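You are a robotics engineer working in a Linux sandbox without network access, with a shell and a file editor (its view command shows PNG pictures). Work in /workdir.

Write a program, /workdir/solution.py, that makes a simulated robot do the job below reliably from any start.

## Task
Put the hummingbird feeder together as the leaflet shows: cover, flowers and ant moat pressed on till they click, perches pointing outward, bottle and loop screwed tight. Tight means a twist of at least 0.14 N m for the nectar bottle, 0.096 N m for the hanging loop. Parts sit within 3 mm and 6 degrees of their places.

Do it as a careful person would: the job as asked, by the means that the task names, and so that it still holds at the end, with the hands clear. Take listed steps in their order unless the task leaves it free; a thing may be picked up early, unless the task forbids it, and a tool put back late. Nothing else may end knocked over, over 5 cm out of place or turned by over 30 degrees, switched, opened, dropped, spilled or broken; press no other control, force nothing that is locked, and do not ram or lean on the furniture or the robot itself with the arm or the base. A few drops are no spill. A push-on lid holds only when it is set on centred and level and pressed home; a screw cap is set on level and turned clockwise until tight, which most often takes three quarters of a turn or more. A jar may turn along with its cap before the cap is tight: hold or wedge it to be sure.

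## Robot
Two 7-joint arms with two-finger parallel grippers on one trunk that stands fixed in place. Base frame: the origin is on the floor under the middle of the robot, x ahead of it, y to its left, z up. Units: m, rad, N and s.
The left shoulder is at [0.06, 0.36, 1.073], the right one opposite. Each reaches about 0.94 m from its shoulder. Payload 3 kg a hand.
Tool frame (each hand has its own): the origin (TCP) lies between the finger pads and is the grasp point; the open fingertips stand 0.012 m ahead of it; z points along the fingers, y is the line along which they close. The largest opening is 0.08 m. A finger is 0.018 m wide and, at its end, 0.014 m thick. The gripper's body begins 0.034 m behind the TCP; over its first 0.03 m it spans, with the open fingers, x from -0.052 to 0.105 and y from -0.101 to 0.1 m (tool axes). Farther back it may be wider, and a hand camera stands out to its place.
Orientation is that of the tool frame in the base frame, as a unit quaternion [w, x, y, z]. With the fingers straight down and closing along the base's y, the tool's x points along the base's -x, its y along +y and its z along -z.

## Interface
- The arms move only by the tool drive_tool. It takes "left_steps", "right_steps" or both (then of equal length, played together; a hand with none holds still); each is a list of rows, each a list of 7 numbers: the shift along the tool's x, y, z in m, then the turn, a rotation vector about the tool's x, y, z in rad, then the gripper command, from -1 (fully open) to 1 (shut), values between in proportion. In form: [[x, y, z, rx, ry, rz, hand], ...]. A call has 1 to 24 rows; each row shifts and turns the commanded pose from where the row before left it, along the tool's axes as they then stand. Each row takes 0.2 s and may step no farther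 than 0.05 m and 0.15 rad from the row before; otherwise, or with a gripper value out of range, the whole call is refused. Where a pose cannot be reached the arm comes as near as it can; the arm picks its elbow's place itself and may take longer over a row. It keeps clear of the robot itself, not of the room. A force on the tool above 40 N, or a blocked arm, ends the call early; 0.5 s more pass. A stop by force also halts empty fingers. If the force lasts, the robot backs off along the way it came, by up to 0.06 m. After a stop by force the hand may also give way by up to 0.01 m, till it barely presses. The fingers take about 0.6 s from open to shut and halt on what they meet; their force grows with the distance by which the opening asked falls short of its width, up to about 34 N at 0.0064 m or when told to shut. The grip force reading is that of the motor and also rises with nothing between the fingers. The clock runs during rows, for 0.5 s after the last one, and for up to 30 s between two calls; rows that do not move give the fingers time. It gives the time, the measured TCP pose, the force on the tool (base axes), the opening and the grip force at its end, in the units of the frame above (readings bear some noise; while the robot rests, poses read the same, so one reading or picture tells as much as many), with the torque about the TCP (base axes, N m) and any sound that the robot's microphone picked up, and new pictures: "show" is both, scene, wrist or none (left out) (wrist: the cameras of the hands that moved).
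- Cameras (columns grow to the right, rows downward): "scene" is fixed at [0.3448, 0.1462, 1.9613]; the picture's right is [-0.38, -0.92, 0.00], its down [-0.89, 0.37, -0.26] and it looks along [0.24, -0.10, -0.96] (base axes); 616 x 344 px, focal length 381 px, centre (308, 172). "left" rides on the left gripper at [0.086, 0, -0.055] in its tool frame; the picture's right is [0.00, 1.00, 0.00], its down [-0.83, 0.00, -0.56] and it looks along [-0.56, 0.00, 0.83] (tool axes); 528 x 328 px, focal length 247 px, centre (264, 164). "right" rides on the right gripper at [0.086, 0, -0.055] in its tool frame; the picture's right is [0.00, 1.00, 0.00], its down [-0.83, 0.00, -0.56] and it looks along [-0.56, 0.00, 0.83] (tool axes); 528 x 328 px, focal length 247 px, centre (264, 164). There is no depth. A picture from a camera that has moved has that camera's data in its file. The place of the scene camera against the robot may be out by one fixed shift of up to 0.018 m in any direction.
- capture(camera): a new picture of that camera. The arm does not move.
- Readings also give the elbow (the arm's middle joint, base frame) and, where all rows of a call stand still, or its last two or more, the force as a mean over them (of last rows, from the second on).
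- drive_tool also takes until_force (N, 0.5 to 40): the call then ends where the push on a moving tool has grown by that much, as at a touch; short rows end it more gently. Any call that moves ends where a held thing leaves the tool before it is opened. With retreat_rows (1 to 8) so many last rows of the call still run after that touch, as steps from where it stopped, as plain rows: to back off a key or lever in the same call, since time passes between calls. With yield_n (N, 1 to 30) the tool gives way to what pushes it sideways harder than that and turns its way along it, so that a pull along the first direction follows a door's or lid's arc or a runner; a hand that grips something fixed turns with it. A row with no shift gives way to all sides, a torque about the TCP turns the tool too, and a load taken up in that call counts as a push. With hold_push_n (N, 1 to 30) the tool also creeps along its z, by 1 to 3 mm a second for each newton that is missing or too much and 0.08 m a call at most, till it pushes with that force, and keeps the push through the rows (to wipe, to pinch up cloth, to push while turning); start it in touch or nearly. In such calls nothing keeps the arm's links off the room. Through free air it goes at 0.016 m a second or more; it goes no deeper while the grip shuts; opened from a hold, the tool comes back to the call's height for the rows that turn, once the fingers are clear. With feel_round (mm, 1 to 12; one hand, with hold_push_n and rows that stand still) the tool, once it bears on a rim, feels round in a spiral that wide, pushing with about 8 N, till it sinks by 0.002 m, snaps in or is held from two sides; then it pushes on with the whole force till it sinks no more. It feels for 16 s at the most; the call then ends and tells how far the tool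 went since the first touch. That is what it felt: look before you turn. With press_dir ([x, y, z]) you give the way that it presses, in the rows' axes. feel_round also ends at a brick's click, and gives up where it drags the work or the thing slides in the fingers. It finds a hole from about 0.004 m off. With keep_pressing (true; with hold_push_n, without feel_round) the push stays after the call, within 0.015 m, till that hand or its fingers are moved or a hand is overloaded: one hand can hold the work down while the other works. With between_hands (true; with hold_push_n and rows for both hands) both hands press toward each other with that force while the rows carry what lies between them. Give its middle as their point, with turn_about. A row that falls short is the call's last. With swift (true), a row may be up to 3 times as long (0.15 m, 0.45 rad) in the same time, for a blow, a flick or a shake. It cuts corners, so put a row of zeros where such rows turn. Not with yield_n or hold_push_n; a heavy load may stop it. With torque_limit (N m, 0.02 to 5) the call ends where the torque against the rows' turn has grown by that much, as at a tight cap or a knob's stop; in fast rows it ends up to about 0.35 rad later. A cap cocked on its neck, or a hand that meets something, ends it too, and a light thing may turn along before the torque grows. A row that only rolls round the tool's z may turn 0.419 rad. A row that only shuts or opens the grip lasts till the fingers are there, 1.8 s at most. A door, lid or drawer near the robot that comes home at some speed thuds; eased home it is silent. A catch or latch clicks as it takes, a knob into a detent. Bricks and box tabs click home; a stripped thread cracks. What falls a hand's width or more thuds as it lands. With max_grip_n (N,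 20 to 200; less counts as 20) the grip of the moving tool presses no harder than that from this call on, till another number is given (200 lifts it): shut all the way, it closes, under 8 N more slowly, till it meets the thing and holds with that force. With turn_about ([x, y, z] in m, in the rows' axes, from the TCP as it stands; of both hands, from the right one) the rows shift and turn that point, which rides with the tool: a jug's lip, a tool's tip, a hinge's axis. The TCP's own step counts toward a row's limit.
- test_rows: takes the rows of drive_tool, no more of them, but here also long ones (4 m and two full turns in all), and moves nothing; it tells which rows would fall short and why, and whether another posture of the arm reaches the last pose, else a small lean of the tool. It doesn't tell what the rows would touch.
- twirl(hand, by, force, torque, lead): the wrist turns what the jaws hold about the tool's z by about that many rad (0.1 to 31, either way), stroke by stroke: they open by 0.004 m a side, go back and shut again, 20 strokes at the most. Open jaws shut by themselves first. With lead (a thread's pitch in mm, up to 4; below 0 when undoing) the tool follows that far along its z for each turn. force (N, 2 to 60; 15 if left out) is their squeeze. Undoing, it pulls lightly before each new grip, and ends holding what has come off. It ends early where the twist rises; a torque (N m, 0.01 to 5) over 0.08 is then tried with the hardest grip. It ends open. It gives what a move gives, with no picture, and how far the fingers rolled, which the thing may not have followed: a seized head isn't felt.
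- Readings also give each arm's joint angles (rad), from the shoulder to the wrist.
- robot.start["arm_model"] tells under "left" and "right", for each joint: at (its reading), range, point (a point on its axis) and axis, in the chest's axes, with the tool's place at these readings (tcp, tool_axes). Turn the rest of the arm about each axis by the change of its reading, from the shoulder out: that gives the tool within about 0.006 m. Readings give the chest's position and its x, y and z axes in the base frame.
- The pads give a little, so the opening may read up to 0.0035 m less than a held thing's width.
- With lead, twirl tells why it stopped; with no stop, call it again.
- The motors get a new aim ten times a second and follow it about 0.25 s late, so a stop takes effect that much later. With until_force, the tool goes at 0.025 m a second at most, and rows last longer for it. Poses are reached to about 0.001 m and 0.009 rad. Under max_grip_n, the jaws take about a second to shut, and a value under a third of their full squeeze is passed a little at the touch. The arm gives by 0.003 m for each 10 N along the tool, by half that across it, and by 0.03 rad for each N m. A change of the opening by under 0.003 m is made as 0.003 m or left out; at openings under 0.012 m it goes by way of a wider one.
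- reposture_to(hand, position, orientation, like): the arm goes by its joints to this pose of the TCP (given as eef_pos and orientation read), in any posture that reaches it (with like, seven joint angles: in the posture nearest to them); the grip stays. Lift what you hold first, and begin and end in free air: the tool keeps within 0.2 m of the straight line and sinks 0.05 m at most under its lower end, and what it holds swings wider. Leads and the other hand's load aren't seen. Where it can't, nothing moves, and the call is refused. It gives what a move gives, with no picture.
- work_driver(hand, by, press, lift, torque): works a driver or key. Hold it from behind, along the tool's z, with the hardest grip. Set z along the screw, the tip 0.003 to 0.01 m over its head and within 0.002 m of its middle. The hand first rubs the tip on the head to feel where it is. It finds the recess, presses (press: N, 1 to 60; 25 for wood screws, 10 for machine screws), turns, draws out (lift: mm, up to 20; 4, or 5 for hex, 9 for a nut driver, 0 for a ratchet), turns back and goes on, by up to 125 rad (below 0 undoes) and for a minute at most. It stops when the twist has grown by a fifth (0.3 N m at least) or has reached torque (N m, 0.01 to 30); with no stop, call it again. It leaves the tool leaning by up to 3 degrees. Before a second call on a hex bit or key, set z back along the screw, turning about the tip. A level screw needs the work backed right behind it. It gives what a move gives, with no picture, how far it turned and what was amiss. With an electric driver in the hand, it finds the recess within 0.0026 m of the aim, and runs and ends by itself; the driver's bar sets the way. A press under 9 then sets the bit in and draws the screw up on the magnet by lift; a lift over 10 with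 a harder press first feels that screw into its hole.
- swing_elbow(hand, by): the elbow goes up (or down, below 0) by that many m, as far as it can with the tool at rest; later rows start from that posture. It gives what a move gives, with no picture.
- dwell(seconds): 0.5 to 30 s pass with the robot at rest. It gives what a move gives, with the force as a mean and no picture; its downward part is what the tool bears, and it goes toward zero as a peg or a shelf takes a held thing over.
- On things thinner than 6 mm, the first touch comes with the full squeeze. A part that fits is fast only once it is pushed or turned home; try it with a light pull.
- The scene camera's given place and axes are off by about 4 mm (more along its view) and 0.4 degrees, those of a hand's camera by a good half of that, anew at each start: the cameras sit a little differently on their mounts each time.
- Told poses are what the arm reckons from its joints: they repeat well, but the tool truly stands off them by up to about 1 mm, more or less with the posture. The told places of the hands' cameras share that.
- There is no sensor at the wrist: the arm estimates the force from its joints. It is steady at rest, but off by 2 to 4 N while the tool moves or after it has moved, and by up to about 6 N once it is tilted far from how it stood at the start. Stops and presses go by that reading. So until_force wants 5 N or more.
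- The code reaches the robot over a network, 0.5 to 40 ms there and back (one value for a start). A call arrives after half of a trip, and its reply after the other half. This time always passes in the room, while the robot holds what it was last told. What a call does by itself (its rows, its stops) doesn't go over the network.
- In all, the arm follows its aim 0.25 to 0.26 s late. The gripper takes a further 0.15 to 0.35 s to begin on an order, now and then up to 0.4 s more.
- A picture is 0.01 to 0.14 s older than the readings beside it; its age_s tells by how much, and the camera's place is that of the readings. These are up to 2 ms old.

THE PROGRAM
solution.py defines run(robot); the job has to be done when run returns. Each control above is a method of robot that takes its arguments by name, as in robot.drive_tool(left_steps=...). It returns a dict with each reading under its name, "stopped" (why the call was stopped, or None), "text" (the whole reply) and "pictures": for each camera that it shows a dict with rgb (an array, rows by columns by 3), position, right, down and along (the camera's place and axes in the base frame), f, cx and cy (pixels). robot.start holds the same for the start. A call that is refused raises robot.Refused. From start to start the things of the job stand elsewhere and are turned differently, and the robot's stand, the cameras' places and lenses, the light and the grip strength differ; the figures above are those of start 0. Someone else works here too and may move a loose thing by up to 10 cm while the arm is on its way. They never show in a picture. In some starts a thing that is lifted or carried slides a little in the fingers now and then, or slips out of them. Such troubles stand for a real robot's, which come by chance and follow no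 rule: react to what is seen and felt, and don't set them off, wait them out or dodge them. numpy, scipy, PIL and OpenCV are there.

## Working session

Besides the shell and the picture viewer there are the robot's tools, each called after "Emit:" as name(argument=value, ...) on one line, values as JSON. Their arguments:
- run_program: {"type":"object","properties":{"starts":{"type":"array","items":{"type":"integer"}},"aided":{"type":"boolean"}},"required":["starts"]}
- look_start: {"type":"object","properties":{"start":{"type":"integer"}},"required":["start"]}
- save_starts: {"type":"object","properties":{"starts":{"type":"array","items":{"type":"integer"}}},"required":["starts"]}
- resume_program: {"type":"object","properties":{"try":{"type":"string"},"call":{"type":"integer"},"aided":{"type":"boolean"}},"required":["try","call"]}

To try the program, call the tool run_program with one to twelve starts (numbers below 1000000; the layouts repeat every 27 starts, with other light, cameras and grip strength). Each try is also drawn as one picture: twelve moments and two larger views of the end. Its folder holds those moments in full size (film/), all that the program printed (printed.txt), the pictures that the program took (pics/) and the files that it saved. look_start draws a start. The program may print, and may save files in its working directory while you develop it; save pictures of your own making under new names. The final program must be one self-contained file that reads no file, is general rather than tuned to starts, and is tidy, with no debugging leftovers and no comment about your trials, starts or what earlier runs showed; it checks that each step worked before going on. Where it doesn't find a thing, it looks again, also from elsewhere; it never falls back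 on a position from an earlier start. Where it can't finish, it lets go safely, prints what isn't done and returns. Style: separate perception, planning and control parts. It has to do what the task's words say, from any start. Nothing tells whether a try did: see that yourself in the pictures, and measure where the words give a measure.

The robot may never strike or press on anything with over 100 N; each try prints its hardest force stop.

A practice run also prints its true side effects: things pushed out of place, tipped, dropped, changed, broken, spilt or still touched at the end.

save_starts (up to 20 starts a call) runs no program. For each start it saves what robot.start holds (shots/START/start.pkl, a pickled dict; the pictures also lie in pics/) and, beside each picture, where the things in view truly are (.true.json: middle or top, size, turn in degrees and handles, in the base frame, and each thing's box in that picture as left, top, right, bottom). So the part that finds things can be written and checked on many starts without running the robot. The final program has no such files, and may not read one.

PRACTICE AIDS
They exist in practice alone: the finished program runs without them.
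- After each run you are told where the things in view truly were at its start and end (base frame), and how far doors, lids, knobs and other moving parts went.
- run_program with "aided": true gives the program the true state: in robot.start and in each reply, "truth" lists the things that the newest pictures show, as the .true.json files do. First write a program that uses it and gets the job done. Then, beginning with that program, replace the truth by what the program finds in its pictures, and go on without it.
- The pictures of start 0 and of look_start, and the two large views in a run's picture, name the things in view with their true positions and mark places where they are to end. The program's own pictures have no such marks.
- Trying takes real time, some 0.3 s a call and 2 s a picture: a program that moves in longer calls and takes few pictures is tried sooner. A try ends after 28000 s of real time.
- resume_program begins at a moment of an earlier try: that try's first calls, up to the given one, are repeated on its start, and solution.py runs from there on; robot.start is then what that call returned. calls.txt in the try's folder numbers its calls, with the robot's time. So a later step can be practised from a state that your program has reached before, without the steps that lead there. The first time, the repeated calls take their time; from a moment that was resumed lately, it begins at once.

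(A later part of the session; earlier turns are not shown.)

```bash
cd /workdir/dev; cat src/20_perception.py
```

```text
# ======================================================================================
# Perception
# ======================================================================================

class Trouble(Exception):
    """A step that cannot be done as things stand."""


class View:
    """A picture of a hand camera, with the pose of the camera and of the fingers in it."""

    def __init__(self, rgb, focal, centre, camera, fingers):
        self.rgb, self.focal, self.camera, self.fingers = rgb, focal, camera, fingers
        self.centre = np.array(centre) - 0.5
        self.white = np.median(rgb[::4, ::4].reshape(-1, 3), axis=0)

    @property
    def eye(self):
        return self.camera[:3, 3]

    def local(self, points):
        return (points - self.eye) @ self.camera[:3, :3]

    def project(self, points):
        local = self.local(points)
        return local[..., :2] / np.maximum(local[..., 2:], 0.005) * self.focal + self.centre

    def rays(self, pixels):
        return np.c_[(pixels - self.centre) / self.focal, np.ones(len(pixels))] @ self.camera[:3, :3].T

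    def at_height(self, pixels, height):
        rays = self.rays(pixels)
        return self.eye + rays * ((height - self.eye[2]) / np.minimum(rays[:, 2:], -1e-3))

    def shows(self, pixels, border=2):
        return ((pixels >= border) & (pixels < np.array(self.rgb.shape[1::-1]) - 1 - border)).all(axis=-1)

    def mask(self, shapes, grow=0):
        return fill(self.rgb.shape[:2], [self.project(shape) for shape in shapes], grow)

    @cached_property
    def finger_mask(self):
        return self.mask(self.fingers, grow=2)

    def balance_on(self, top):
        """Takes the colour of the top as white."""
        pixels = self.project(top.free_points)
        pixels = pixels[self.shows(pixels)].round().astype(int)
        pixels = pixels[~self.finger_mask[pixels[:, 1], pixels[:, 0]]]
        colours = self.rgb[pixels[:, 1], pixels[:, 0]].astype(float)
        colours = colours[colours.min(axis=1, initial=255) > 0.55 * colours.max(axis=1, initial=0)]
        if len(colours) > 30:
            self.white = np.median(colours, axis=0)
            self.__dict__.pop("balanced", None)

    @cached_property
    def balanced(self):
        return cv2.GaussianBlur(self.rgb.astype(np.float32), (0, 0), 0.6) / np.maximum(self.white, 1).astype(np.float32)


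def fill(size, polygons, grow=0):
    """The mask of the convex hulls of some sets of pixels."""
    mask = np.zeros(size, np.uint8)
    for pixels in polygons:
        corners = np.round(np.clip(pixels, -8000, 8000) * 16).astype(np.int32)
        cv2.fillConvexPoly(mask, cv2.convexHull(corners), 1, cv2.LINE_8, 4)
    if grow:
        mask = cv2.dilate(mask, disc(grow))
    return mask.astype(bool)


def disc(radius):
    return cv2.getStructuringElement(cv2.MORPH_ELLIPSE, (2 * radius + 1,) * 2)


def sample(image, pixels):
    pixels = pixels.astype(np.float32)
    return cv2.remap(image, pixels[..., 0], pixels[..., 1], cv2.INTER_LINEAR, borderMode=cv2.BORDER_REPLICATE)


def contrast(colours, colour):
    """A measure that is higher on a thing of this colour than beside it."""
    r, g, b = np.moveaxis(colours, -1, 0)
    if colour == "black":
        return -colours.max(axis=-1)
    return {"red": r - g, "yellow": g - b, "green": 0.5 * g - r, "clear": 2.5 * b - 1.5 * r}[colour]


def hue_maps(image):
    """For red, yellow and green: from -1 where the image is not of that colour to 1 where it is."""
    r, g, b = cv2.split(image)
    redness, yellowness = (r - g) / (r + g + 0.08), (g - b) / (g + b + 0.08)
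    maps = {"red": redness - 0.40, "green": -redness - 0.14,
            "yellow": np.minimum(yellowness - 0.33, 0.16 - np.abs(redness - 0.08))}
    return {colour: np.clip(value / 0.07, -1, 1) for colour, value in maps.items()}


# ---------------------------------------------------------------- the top and the leaflet

LEAFLET_WIDTH, LEAFLET_HEIGHT = 0.42, 0.27


class Top:
    """The top of the dresser: a level rectangle with a wall behind it and the leaflet on it."""

    WALL_GAP = 0.012

    def __init__(self, pose, depth, width, leaflet):
        self.pose = pose                    # at the front right corner, x to the back, y to the left
        self.size = np.array([depth, width])
        self.leaflet = leaflet              # the corners of the sheet, foot first

    @property
    def height(self):
        return self.pose[2, 3]

    def local(self, points):
        return (points - self.pose[:3, 3]) @ self.pose[:3, :3]

    def inset(self, points):
        """How far points lie within the edges."""
        local = self.local(points)[..., :2]
        return np.minimum(local, self.size - local).min(axis=-1)

    def leaflet_gap(self, points):
        """How far points lie from the part of the top that the leaflet stands over."""
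        corners, local = self.local(self.leaflet)[:, :2], self.local(points)[..., :2]
        return np.linalg.norm(local - np.clip(local, corners.min(axis=0), corners.max(axis=0)), axis=-1)

    def grid(self, step):
        xs, ys = (np.arange(step, size, step) for size in self.size)
        return moved(self.pose, box(xs, ys, (0,)))

    @cached_property
    def free_points(self):
        points = self.grid(0.01)
        return points[self.leaflet_gap(points) > 0.01]

    @cached_property
    def leaflet_cloud(self):
        """Points on the sheet, on the plate that it stands on and about the prop behind its middle."""
        foot_a, foot_b, head_b, head_a = self.leaflet
        sheet = np.linspace(np.linspace(foot_a, foot_b, 43), np.linspace(head_a, head_b, 43), 34)
        plate = sheet * (1, 1, 0) + (self.height + 0.002) * Z
        prop = np.linspace(plate, sheet, 16)[:, :, 8:-8]
        return np.vstack([points.reshape(-1, 3) for points in (sheet, plate, prop[:, :, [0, -1]], prop[:, -1])])


def find_top_height(views):
    """The height at which the yellow and green specks of different views fall on each other."""
    specks = []
    for view in views:
        maps = hue_maps(view.balanced)
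        mask = ((maps["yellow"] > 0) | (maps["green"] > 0)) & ~view.finger_mask
        _, _, stats, centres = cv2.connectedComponentsWithStats(mask.astype(np.uint8))
        specks.append(centres[1:][stats[1:, cv2.CC_STAT_AREA] > 25])
    heights = np.arange(0.5, min(view.eye[2] for view in views) - 0.15, 0.002)
    votes = np.zeros(len(heights))
    for k, height in enumerate(heights):
        points = [view.at_height(pixels, height) for view, pixels in zip(views, specks)]
        for a, b in itertools.combinations(points, 2):
            votes[k] += np.exp(-((a[:, None] - b) ** 2).sum(axis=2) / 0.006 ** 2).sum()
    if votes.max() < 5:
        raise Trouble("the parts are not in sight")
    return heights[votes.argmax()] - 0.010


def triangulate_marks(views):
    """Points in space whose marks are recognised in two views."""
    finder, matcher = cv2.SIFT_create(contrastThreshold=0.02), cv2.BFMatcher()
    marks = [finder.detectAndCompute(cv2.cvtColor(view.rgb, cv2.COLOR_RGB2GRAY), (~view.finger_mask).astype(np.uint8))
             for view in views]
    points = [np.zeros((0, 3))]
    for (a, (keys_a, codes_a)), (b, (keys_b, codes_b)) in itertools.combinations(zip(views, marks), 2):
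        if min(len(keys_a), len(keys_b)) < 3 or np.linalg.norm(a.eye - b.eye) < 0.08:
            continue
        pairs = [m for m, second in matcher.knnMatch(codes_a, codes_b, 2) if m.distance < 0.8 * second.distance]
        if not pairs:
            continue
        rays_a = a.rays(np.array([keys_a[m.queryIdx].pt for m in pairs]))
        rays_b = b.rays(np.array([keys_b[m.trainIdx].pt for m in pairs]))
        across = np.cross(rays_a, rays_b)
        size = np.maximum((across ** 2).sum(axis=1), 1e-9)
        depth = (np.cross(b.eye - a.eye, rays_b) * across).sum(axis=1) / size
        miss = np.abs(across @ (b.eye - a.eye)) / np.sqrt(size)
        points.append((a.eye + rays_a * depth[:, None])[(miss < 0.006) & (depth > 0.1) & (depth < 1)])
    return np.vstack(points)


def brightness(views, points, hiding=()):
    """For each view the logarithm of the blue channel at a grid of points; not a number where they are unseen."""
    layers = []
    for view in views:
        pixels = view.project(points)
        hidden = sample((view.finger_mask | view.mask(hiding)).astype(np.float32), pixels) > 0
        layers.append(np.where(view.shows(pixels) & ~hidden, np.log(sample(view.balanced[..., 2], pixels) + 0.05), np.nan))
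    return np.array(layers)


def fall_profile(layers, axis):
    """The mean fall of brightness along an axis of the grid, across each of its inner lines."""
    fall = np.moveaxis(layers, axis + 1, 0)
    fall = np.clip(fall[:-2] - fall[2:], -0.6, 0.6)
    return np.nansum(fall, axis=(1, 2)) / (np.isfinite(fall).sum(axis=(1, 2)) + 40)


def find_leaflet(views, height):
    """The corners of the leaning sheet, a little oversize. It lies in the plane that holds the most marks."""
    points = triangulate_marks(views)
    points = points[points[:, 2] > height + 0.025]
    best = np.zeros(len(points), bool)
    for a, b, c in np.random.default_rng(0).choice(points, (400, 3)) if len(points) else ():
        normal = unit(np.cross(b - a, c - a))
        near = np.abs((points - a) @ normal) < 0.006
        if 0.2 < abs(normal[2]) < 0.9 and near.sum() > best.sum():
            best = near
    if best.sum() < 20:
        raise Trouble("the leaflet is not in sight")
    middle = points[best].mean(axis=0)
    normal = np.linalg.svd(points[best] - middle, full_matrices=False)[2][2]
    across = unit(np.cross(Z, normal))
    upward = np.cross(normal, across)
    middle = middle + upward * (height - middle[2]) / upward[2]
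    sideways, slope = np.arange(-0.45, 0.45, 0.004), LEAFLET_HEIGHT / upward[2]
    points = middle + sideways[:, None, None] * across + np.linspace(0.1, 0.9, 30)[:, None] * slope * upward
    falls = np.abs(fall_profile(brightness(views, points), 0))
    span = round(LEAFLET_WIDTH / 0.004)
    falls = np.convolve(falls, np.ones(3), "same")
    side = sideways[(falls[:-span] + falls[span:]).argmax() + 1]
    return np.array([middle + (side + s) * across + u * upward for s, u in (
        (-0.004, 0), (LEAFLET_WIDTH + 0.004, 0), (LEAFLET_WIDTH + 0.004, slope), (-0.004, slope))])


def find_top(views):
    """The top, whose edges are the first steps to the dark band on the way out from its middle."""
    height = find_top_height(views)
    leaflet = find_leaflet(views, height)
    foot = leaflet[:2].mean(axis=0)
    step, xs, ys = 0.003, np.arange(-0.5, 0.5, 0.003), np.arange(-1.0, 1.0, 0.003)

    def steps(yaw):
        points = moved(frame(foot) @ turn(Z, yaw), box(xs, ys, (0,)))
        return brightness(views, points.reshape(len(xs), len(ys), 3), [leaflet])

    def edge(falls, places, start, way):
        order = np.arange(len(falls))[::way]
        order = order[(places[order + 1] - start) * way > 0]
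        strong = way * falls[order] > 0.5 * (way * falls[order]).max()
        first = order[strong.argmax():][:4]
        return places[first[(way * falls[first]).argmax()] + 1]

    lean = azimuth(leaflet[3] - leaflet[0])
    near = np.abs(ys - np.clip(ys, -0.4, 0.1)) == 0
    yaw = max(lean + np.arange(-3, 3.1, 1.0), key=lambda a: -fall_profile(steps(a)[:, :, near], 0).min())
    layers = steps(yaw)
    front = edge(fall_profile(layers[:, :, near], 0), xs, -0.02, -1)
    falls = fall_profile(layers[:, (xs > front + 0.01) & (xs < -0.01)], 1)
    right, left = edge(falls, ys, 0, -1), edge(falls, ys, 0, 1)
    back = edge(fall_profile(layers[:, :, (ys > right + 0.01) & (ys < left - 0.01)], 0), xs, 0.05, 1)
    pose = frame(foot) @ turn(Z, yaw) @ frame((front, right, 0))
    return Top(pose, back - front + step, left - right, leaflet)


# ---------------------------------------------------------------- finding parts on the top

Match = namedtuple("Match", "score area seen shift")
Sighting = namedtuple("Sighting", "kind pose score quality weight")


class Plan:
    """A view thrown onto the plane of the top, with a map for each colour. Unseen ground counts as 0."""

    STEP, BORDER = 0.0015, 0.12

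    def __init__(self, view, top, hiding=()):
        self.view, self.top = view, top
        xs, ys = (np.arange(-self.BORDER, size + self.BORDER, self.STEP) for size in top.size)
        points = moved(top.pose, np.stack(np.meshgrid(xs, ys, [0.0]), axis=-1)[:, :, 0])
        pixels = view.project(points)
        hidden = view.finger_mask | view.mask([top.leaflet, *hiding], grow=2)
        self.seen = view.shows(pixels) & (sample(hidden.astype(np.float32), pixels) == 0)
        self.on_top = self.seen & (top.inset(points) > 0.003)
        image = sample(view.balanced, pixels)
        self.maps = {colour: cv2.dilate(value, np.ones((3, 3))) for colour, value in hue_maps(image).items()}
        coloured = cv2.dilate(np.maximum.reduce(list(self.maps.values())), disc(1)) > 0
        light = np.where(self.on_top, image.max(axis=2), 0)
        ground = cv2.morphologyEx(light, cv2.MORPH_CLOSE, np.ones((31, 31), np.uint8))
        self.maps["black"] = np.clip((0.55 - light / (ground + 0.01)) / 0.1, -1, 1) * (self.on_top & ~coloured)
        self.maps["clear"] = self._clear_map(image, coloured)
        self.maps = {colour: (value * self.seen).astype(np.float32) for colour, value in self.maps.items()}

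    def _clear_map(self, image, coloured):
        """The bottle is bluer than the ground about it."""
        r, _, b = cv2.split(cv2.GaussianBlur(image, (0, 0), 1.5))
        blue = (b - r) / (b + r + 0.08)
        weight = (self.on_top & ~coloured & (b > 0.4)).astype(np.float32)
        ground = 0
        for _ in range(3):
            ground = cv2.blur(blue * weight, (161, 161)) / (cv2.blur(weight, (161, 161)) + 1e-4)
            weight *= blue - ground < 0.02
        return np.where(coloured, -0.3, np.clip((blue - ground - 0.02) / 0.02, -1, 1))

    def cells(self, points):
        """Where points appear in the plan."""
        eye = self.view.eye
        scale = (self.top.height - eye[2]) / np.minimum(points[:, 2:] - eye[2], -0.005)
        return (self.top.local(eye + (points - eye) * scale)[:, :2] + self.BORDER) / self.STEP

    def point(self, cell, height):
        ground = moved(self.top.pose, np.append(np.asarray(cell) * self.STEP - self.BORDER, 0))
        return ground + (self.view.eye - ground) * height / (self.view.eye[2] - self.top.height)

    def cover(self, parts, grow=0):
        return fill(self.seen.shape, [self.cells(solid.points) for part in parts for solid in part.solids()], grow)

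    def match(self, parts, slack):
        """How well parts agree with the maps at their best shift within the slack."""
        solids = [solid for part in parts for solid in part.solids() if solid.colour in self.maps]
        solids.sort(key=lambda solid: solid.points.mean(axis=0) @ (Z + 0.02 * (self.view.eye - parts[0].position)))
        cells = [self.cells(solid.points) for solid in solids]
< truncated lines 321-402 >
...ted number, the best supported first."""
    groups = []
    for sighting in sorted(sightings, key=lambda item: -item.weight):
        spot = Part(sighting.kind, sighting.pose).middle
        near = [group for centre, group in groups if group[0].kind.colour == sighting.kind.colour
                and apart(centre, spot) < max(0.02, 0.7 * sighting.kind.radius)]
        if near:
            near[0].append(sighting)
        else:
            groups.append((spot, [sighting]))
    votes = []
    for _, group in groups:
        kind = max(KINDS, key=lambda kind: sum(item.weight ** 3 for item in group if item.kind is kind))
        votes.append((sum(item.weight for item in group), next(item for item in group if item.kind is kind)))
    votes.sort(key=lambda vote: -vote[0])
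    return [Part(kind, item.pose) for kind, count in wanted.items()
            for item in [item for vote, item in votes if item.kind is kind and vote > 1][:count]]


# ---------------------------------------------------------------- measuring a pose from outlines

Fit = namedtuple("Fit", "motion mount support points")

ON_TOP = (0.01, 0.01, 0, 0, 0, 0.3)     # how far a pose may be off: along x, y, z and about them (rad)
EDGE_BIAS = 0.2                         # how far blur may move all edges in or out, in pixels


def outline(view, solids):
    """Samples of the sharp outlines that no other of the solids covers: points, pixels, normals, colours."""
    samples, normals, offsets, starts = [], [], [], [0]
    for index, solid in enumerate(solids):
        pixels = view.project(solid.points)
        order = cv2.convexHull(pixels.astype(np.float32), returnPoints=False)[:, 0]
        corners, points = pixels[order], solid.points[order]
        sides = np.roll(corners, -1, axis=0) - corners
        lengths = np.maximum(np.linalg.norm(sides, axis=1), 1e-9)
        outward = sides[:, ::-1] * (1, -1) / lengths[:, None]
        normals.append(outward)
        offsets.append((corners * outward).sum(axis=1))
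        starts.append(starts[-1] + len(corners))
        if solid.sharp:
            ends = np.cumsum(lengths)
            along = np.arange(0.7, ends[-1], max(1.5, ends[-1] / 300))
            k = np.searchsorted(ends, along)
            share = (1 - (ends[k] - along) / lengths[k])[:, None]
            samples.append((points[k] + (np.roll(points, -1, axis=0) - points)[k] * share, outward[k],
                            np.full(len(k), index)))
    points, outward, owner = (np.concatenate(column) for column in zip(*samples))
    pixels = view.project(points)
    free = view.shows(pixels, 3)
    for gap in (0.2, 2.0):
        outside = np.maximum.reduceat((pixels + gap * outward) @ np.vstack(normals).T - np.concatenate(offsets),
                                      starts[:-1], axis=1) > 0
        outside[np.arange(len(owner)), owner] = True
        free &= outside.all(axis=1)
    return points[free], pixels[free], outward[free]


def clutter(view, others, colour):
    """For each pixel the height up to which an outline of this colour cannot be trusted there."""
    heights = np.zeros(view.rgb.shape[:2], np.float32)
    solids = [(np.inf if solid.colour == colour else solid.points[:, 2].max(), solid.points)
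              for part in others if view.local(part.position)[2] > 0 for solid in part.solids()]
    for height, points in sorted(solids, key=lambda item: item[0]):
        corners = np.round(np.clip(view.project(points), -8000, 8000)).astype(np.int32)
        cv2.fillConvexPoly(heights, cv2.convexHull(corners), min(float(height), 9.0))
    return np.where(view.finger_mask, 9.0, cv2.dilate(heights, disc(2)))


def find_edges(view, colour, pixels, outward, reach):
    """Along each normal, the offset and the strength of the nearest strong step down in contrast."""
    along = np.arange(-reach - 1, reach + 1.01, 0.5)
    lines = pixels[:, None] + outward[:, None] * along[:, None]
    sideways = outward[:, None, ::-1] * (0.7, -0.7)
    profiles = sum(contrast(sample(view.balanced, lines + k * sideways), colour) for k in (-1, 0, 1)) / 3
    fall, places = profiles[:, :-3] - profiles[:, 3:], (along[:-3] + along[3:]) / 2
    k = (fall * np.exp(-0.5 * (places / (1.2 * reach)) ** 2)).argmax(axis=1).clip(1, len(places) - 2)
    before, peak, after = (fall[np.arange(len(k)), k + step] for step in (-1, 0, 1))
    fine = np.clip(0.5 * (before - after) / np.minimum(before - 2 * peak + after, -1e-6), -1, 1)
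    return places[k] + 0.5 * fine, np.where(peak >= 0.8 * np.maximum(before, after), peak, 0)


def fit_outlines(views, parts, others, pivot, spread=ON_TOP, reaches=(8, 5, 3, 2, 2), mount_spread=(0,) * 6):
    """The rigid motion that lays the parts' outlines on the edges in the views.

    The spreads tell how far the parts (in the pivot's frame) and the camera's mount may be off.
    Support is the share of the outlines that lies on an edge afterwards.
    """
    solids = [solid for part in parts for solid in part.solids()]
    colours = sorted({solid.colour for solid in solids if solid.sharp})
    limits = {(view, colour): clutter(view, list(others) + [part for part in parts if part.kind.colour != colour
                                                            and len(parts) > 1], colour)
              for view in views for colour in colours}
    spreads, state = np.array([*spread, *mount_spread, EDGE_BIAS], float), np.zeros(13)
    cameras = [view.camera for view in views]
    support = count = 0
    for reach in (*reaches, None):
        motion = pivot @ frame(state[:3], rotation(state[3:6])) @ inverse(pivot)
        mount = frame(state[6:9], rotation(state[9:12]))
        rows, offsets, strengths = [np.zeros((0, 13))], [np.zeros(0)], [np.zeros(0)]
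        for view, camera in zip(views, cameras):
            view.camera = camera @ mount
            for colour in colours:
                points, pixels, outward = outline(view, [solid._replace(points=moved(motion, solid.points))
                                                         for solid in solids if solid.colour == colour])
                column, row = pixels.round().astype(int).T
                keep = limits[view, colour][row, column] < points[:, 2] + 0.001
                points, pixels, outward = points[keep], pixels[keep], outward[keep]
                if not len(points):
                    continue
                offset, strength = find_edges(view, colour, pixels, outward, reach or 2)
                local = view.local(points)
                slope = np.c_[outward, -(outward * local[:, :2]).sum(axis=1) / local[:, 2]] * view.focal / local[:, 2:]
                pull = slope @ view.camera[:3, :3].T
                lever = points - moved(motion, pivot[:3, 3])
                rows.append(np.c_[pull @ pivot[:3, :3], np.cross(lever, pull) @ pivot[:3, :3],
                                  -slope, -np.cross(local, slope), np.ones(len(points))])
                offsets.append(offset - state[12])
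                strengths.append(strength / max(0.3 * np.percentile(strength, 75), 0.025))
            view.camera = camera
        rows, offsets, found = np.vstack(rows) * spreads, np.concatenate(offsets), np.concatenate(strengths) > 1
        count, support = len(found), np.sum(found & (np.abs(offsets) < 0.9)) / max(len(found), 1)
        if reach is None or found.sum() < 8:
            break
        rows, offsets, step = rows[found], offsets[found], np.zeros(13)
        prior = state / np.maximum(spreads, 1e-12)
        for scale in (reach / 2, reach / 4, reach / 5):
            weights = 0.5 / (1 + ((offsets - rows @ step) / scale) ** 2)
            step = np.linalg.solve(rows.T * weights @ rows + np.eye(13), rows.T * weights @ offsets - prior)
        state += step * spreads
    return Fit(motion, mount, support, count)


def find_peg_turn(views, cover, others, turns):
    """Of some turns of the cover, the one that lays its pegs' outlines on the sharpest steps of shading."""
    pegs = np.array(around(PEG, 4))
    scores = np.zeros(len(turns))
    for view in views:
        shade = np.log(view.balanced[..., 0] + 0.05)
        hidden = clutter(view, others, None) > cover.position[2] + 0.012
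        hidden |= view.mask([cover.solids()[2].points], grow=2)
        for k, angle in enumerate(turns):
            solids = [Solid(moved(turned(cover.pose, angle), peg), "red") for peg in pegs]
            _, pixels, outward = outline(view, solids)
            column, row = pixels.round().astype(int).T
            lines = (pixels[:, None] + outward[:, None] * np.array([[-0.9], [0.9]]))[~hidden[row, column]]
            if len(lines):
                steps = np.convolve(np.diff(sample(shade, lines))[:, 0], np.ones(3) / 3, "same")
                scores[k] += np.minimum(np.abs(steps), 0.2).sum() / math.sqrt(len(lines) + 20)
    near = np.abs(turns - turns[scores.argmax()]) < 2.1
    weights = np.maximum(scores - 0.85 * scores.max(), 0) * near
    return float(weights @ turns / max(weights.sum(), 1e-9)), scores.max() / max(np.median(scores), 1e-9)


def measure_held(view, part, tool, others):
    """The pose of a part between the fingers: as it was gripped, or else as it has slid since."""
    for spread, reaches in (((0.001, 0.0003, 0.0006, 0.004, 0.01, 0.004), (4, 3, 2, 2)),
                            ((0.005, 0.0005, 0.005, 0.02, 0.2, 0.05), (16, 12, 8, 5, 3, 2, 2))):
        fit = fit_outlines([view], [part], others, tool, spread, reaches)
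        if fit.support > 0.45 or fit.points < 20:
            return fit.motion @ part.pose
    raise Trouble(f"the {part.kind.name} has shifted between the fingers")


# ---------------------------------------------------------------- keeping track of the parts

class Scene:
    """What is known of the top and of the parts on it."""

    def __init__(self, top):
        self.top = top
        self.loose = []
        self.feeder = []    # the parts that are in place, the base first
        self.site = None    # where the feeder is to stand

    def others(self, *parts):
        return [part for part in self.loose + self.feeder if part not in parts]

    def fitted(self, *kinds):
        return [part for part in self.feeder if part.kind in kinds]

    def lying(self, kind):
        return [part for part in self.loose if part.kind is kind]

    def count_in(self, part):
        self.loose.remove(part)
        self.feeder.append(part)

    def move_feeder(self, motion):
        for part in self.feeder:
            part.pose = motion @ part.pose
        self.site = self.feeder[0].position

    def take_stock(self, views):
        """Finds the feeder and all loose parts in views from above."""
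        for view in views:
            view.balance_on(self.top)
        plans = [Plan(view, self.top) for view in views]
        if self.feeder:
            sighting = max((plan.identify(self.feeder, spot, 0.03, 90) for plan in plans
                            for spot in [self.site, *plan.patches("red")]), key=lambda item: item.weight)
            self.move_feeder(sighting.pose @ inverse(self.feeder[0].pose))
            for plan in plans:
                plan.blot_out(self.feeder)
        latest = self.feeder[1:][-1:]   # it may have come off again
        wanted = {kind: kind.count - len(set(self.fitted(kind)) - set(latest)) for kind in KINDS}
        self.loose = merge([sighting for plan in plans for sighting in plan.sightings()], wanted)
        if latest and len(self.lying(latest[0].kind)) == wanted[latest[0].kind]:
            self.feeder.pop()
        if missing := [kind.name for kind in KINDS if len(self.lying(kind) + self.fitted(kind)) < kind.count]:
            raise Trouble(f"not in sight: {', '.join(missing)}")

    def measure(self, view, part):
        """Measures the pose of a lying part from close by, and corrects the places of its neighbours."""
        kind, others = part.kind, self.others(part)
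        plan = Plan(view, self.top, [solid.points for fitted in self.feeder for solid in fitted.solids()])
        for other in self.loose:
            if other is not part and apart(other.middle, part.middle) < 0.2:
                match = plan.match([other], 0.012)
                if match.seen > 0.8 * match.area and match.score > 0.4 * match.area and np.linalg.norm(match.shift) > 0.002:
                    other.pose = shifted(other.pose, match.shift)
        sighting = plan.identify([part], part.middle, 0.018, kind.symmetry)
        guesses = [Part(kind, sighting.pose)]
        if kind is LOOP:
            guesses.append(Part(kind, turned(sighting.pose, 180, guesses[0].footing[:3, 3])))
        fit, guess = max(((fit_outlines([view], [guess], others, guess.footing), guess) for guess in guesses),
                         key=lambda item: item[0].support)
        if sighting.quality < 0.15 or fit.support < 0.45:
            raise Trouble(f"the {kind.name} is not where it was")
        part.pose = fit.motion @ guess.pose
        if kind is COVER:
            part.pose = turned(part.pose, find_peg_turn([view], part, others, np.arange(-45.0, 45.0))[0])

    def measure_feeder(self, view, guide, held=()):
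        """Measures where the feeder stands, going by one of its parts; tells by how much it has turned."""
        base, before = self.feeder[0], self.feeder[0].pose
        if guide.kind in (BASE, COVER):
            plan = Plan(view, self.top, [solid.points for part in held for solid in part.solids()])
            sighting = plan.identify(self.feeder, base.position, 0.012, 60)
            motion = sighting.pose @ inverse(before)
            if sighting.quality > 0.3 and not within(before, sighting.pose, 0.003, 4):
                self.move_feeder(motion)
            parts, spread = self.fitted(BASE, COVER, FLOWER), (0.003, 0.003, 0, 0, 0, 0.05)
        else:
            parts, spread = [guide], (0.003, 0.003, 0.0003, 0, 0, 0)
        fit = fit_outlines([view], parts, self.others(*parts), guide.pose, spread)
        if fit.points > 30:
            if fit.support < 0.3:
                self.move_feeder(before @ inverse(base.pose))
                raise Trouble("the feeder is not where it was")
            self.move_feeder(fit.motion)
        return azimuth((base.pose @ inverse(before))[:3, 0])

    def confirm(self, view, part):
        """Checks that a part stands in the feeder as it should, and measures how it is turned there."""
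        self.measure_feeder(view, self.fitted(JOINTS[part.kind].onto)[0] if part.kind in JOINTS else part)
        others = self.others(part)
        fit = fit_outlines([view], [part], others, part.pose, (0.001, 0.001, 0.0005, 0, 0, 0.1), (5, 3, 2, 2))
        if fit.points > 30 and fit.support < 0.3:
            raise Trouble(f"the {part.kind.name} is not seen in its place")
        if part.kind is COVER:
            part.pose = turned(part.pose, find_peg_turn([view], part, others, np.arange(-12, 12, 0.5))[0])
        elif part.kind in (PERCH, FLOWER, LOOP):
            part.pose = turned(part.pose, azimuth(fit.motion[:3, 0]))
```

```bash
cd /workdir/dev; sed -n 318,405p src/20_perception.py
```

```text
        solids = [solid for part in parts for solid in part.solids() if solid.colour in self.maps]
        solids.sort(key=lambda solid: solid.points.mean(axis=0) @ (Z + 0.02 * (self.view.eye - parts[0].position)))
        cells = [self.cells(solid.points) for solid in solids]
        low = np.floor(np.vstack(cells).min(axis=0)).astype(int) - 4
        size = np.ceil(np.vstack(cells).max(axis=0)).astype(int) - low + 5
        if size.max() > 400:
            return Match(0, 1, 0, np.zeros(3))
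        labels, colours = np.zeros(size[::-1], np.uint8), sorted({solid.colour for solid in solids})
        for solid, corners in zip(solids, cells):
            labels[fill(labels.shape, [corners - low])] = colours.index(solid.colour) + 1
        surround = cv2.dilate(labels, disc(4)) > cv2.dilate(labels, disc(1)) * 255.0
        slack = round(slack / self.STEP)
        score = seen = 0
        for label, colour in enumerate(colours, 1):
            stencil = (labels == label).astype(np.float32)
            image = window(self.maps[colour], low - slack, size + 2 * slack)
            emphasis = 3 if colour != parts[0].kind.colour and len(parts) == 1 else 1
            score = score + emphasis * cv2.matchTemplate(image, stencil, cv2.TM_CCORR)
            score = score - cv2.matchTemplate(np.maximum(image, 0), surround.astype(np.float32), cv2.TM_CCORR)
            seen = seen + cv2.matchTemplate((image != 0).astype(np.float32), stencil, cv2.TM_CCORR)
        row, column = np.unravel_index(score.argmax(), score.shape)
        rise = np.mean([solid.points[:, 2].mean() for solid in solids]) - self.top.height
        shift = self.point((column, row), rise) - self.point((slack, slack), rise)
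        return Match(float(score[row, column]), np.count_nonzero(labels), float(seen[row, column]), shift)

    def blot_out(self, parts):
        """Takes parts that are accounted for out of the maps."""
        covered = self.cover(parts, grow=2)
        for value in self.maps.values():
            value[covered] = np.minimum(value[covered], -0.3)

    def patches(self, colour):
        """The points of the top under the patches of a colour."""
        mask = (self.maps[colour] > 0).astype(np.uint8)
        if colour == "clear":
            mask = cv2.morphologyEx(cv2.morphologyEx(mask, cv2.MORPH_CLOSE, disc(3)), cv2.MORPH_OPEN, disc(6))
        count, labels, _, centres = cv2.connectedComponentsWithStats(cv2.dilate(mask, disc(2)))
        areas = np.bincount(labels.ravel(), mask.ravel(), count) * self.STEP ** 2
        least, height = {"red": (20e-4, 0.014), "clear": (12e-4, 0.028), "green": (6e-4, 0.012),
                         "yellow": (1.5e-4, 0.009), "black": (1.2e-4, 0.007)}[colour]
        points = [self.point(centre, height) - height * Z for centre, area in zip(centres[1:], areas[1:]) if area > least]
        return [point for point in points if self.top.inset(point) > -0.01]

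    def identify(self, parts, spot, slack, span):
        """The best sighting near a spot of some parts that belong together, turned within a span."""
        middle = parts[0].middle

        def attempt(angle):
            motion = frame((*spot[:2], middle[2] + self.top.height - parts[0].footing[2, 3])) @ turn(Z, angle) @ frame(-middle)
            match = self.match([Part(part.kind, motion @ part.pose) for part in parts], slack)
            return match.score, angle, match, shifted(motion @ parts[0].pose, match.shift)

        step = min(20 if len(parts) == 1 else 10, span / 8)
        best = max(map(attempt, np.arange(-span / 2, span / 2, step) if span else [0]), key=lambda item: item[0])
        if span:
            best = max(best, *map(attempt, best[1] + step * np.array([-0.5, -0.25, 0.25, 0.5])), key=lambda item: item[0])
        score, _, match, pose = best
        weight = score / match.area / np.linalg.norm(pose[:3, 3] - self.view.eye) ** 0.5
        return Sighting(parts[0].kind, pose, score, score / max(match.seen, 0.5 * match.area), weight)

    def sightings(self):
        """The parts that the view shows."""
        found = []
        for colour in ("red", "green", "yellow", "black", "clear"):
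            for spot in self.patches(colour):
                sighting = max((self.identify([Part(kind, kind.rest)], spot, 0.008 + 0.35 * kind.radius, kind.symmetry)
                                for kind in KINDS if kind.colour == colour), key=lambda item: item.score)
                part = Part(sighting.kind, sighting.pose)
                if sighting.quality > 0.2 and colour == "clear":
                    support = fit_outlines([self.view], [part], [], part.footing, reaches=(5, 3, 2)).support
                    sighting = sighting._replace(weight=sighting.weight * (2 * support) ** 2)
                if sighting.quality > 0.2:
                    found.append(sighting)
                    self.blot_out([part])
        return found


def window(image, low, size):
    """A cut-out of an image, zero beyond its borders."""
    shift = np.array([[1, 0, -low[0]], [0, 1, -low[1]]], np.float32)
    return cv2.warpAffine(image, shift, tuple(int(n) for n in size), flags=cv2.INTER_NEAREST)


def merge(sightings, wanted):
    """Parts from the sightings of several views: of each kind up to the wanted number, the best supported first."""
    groups = []
    for sighting in sorted(sightings, key=lambda item: -item.weight):
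        spot = Part(sighting.kind, sighting.pose).middle
```

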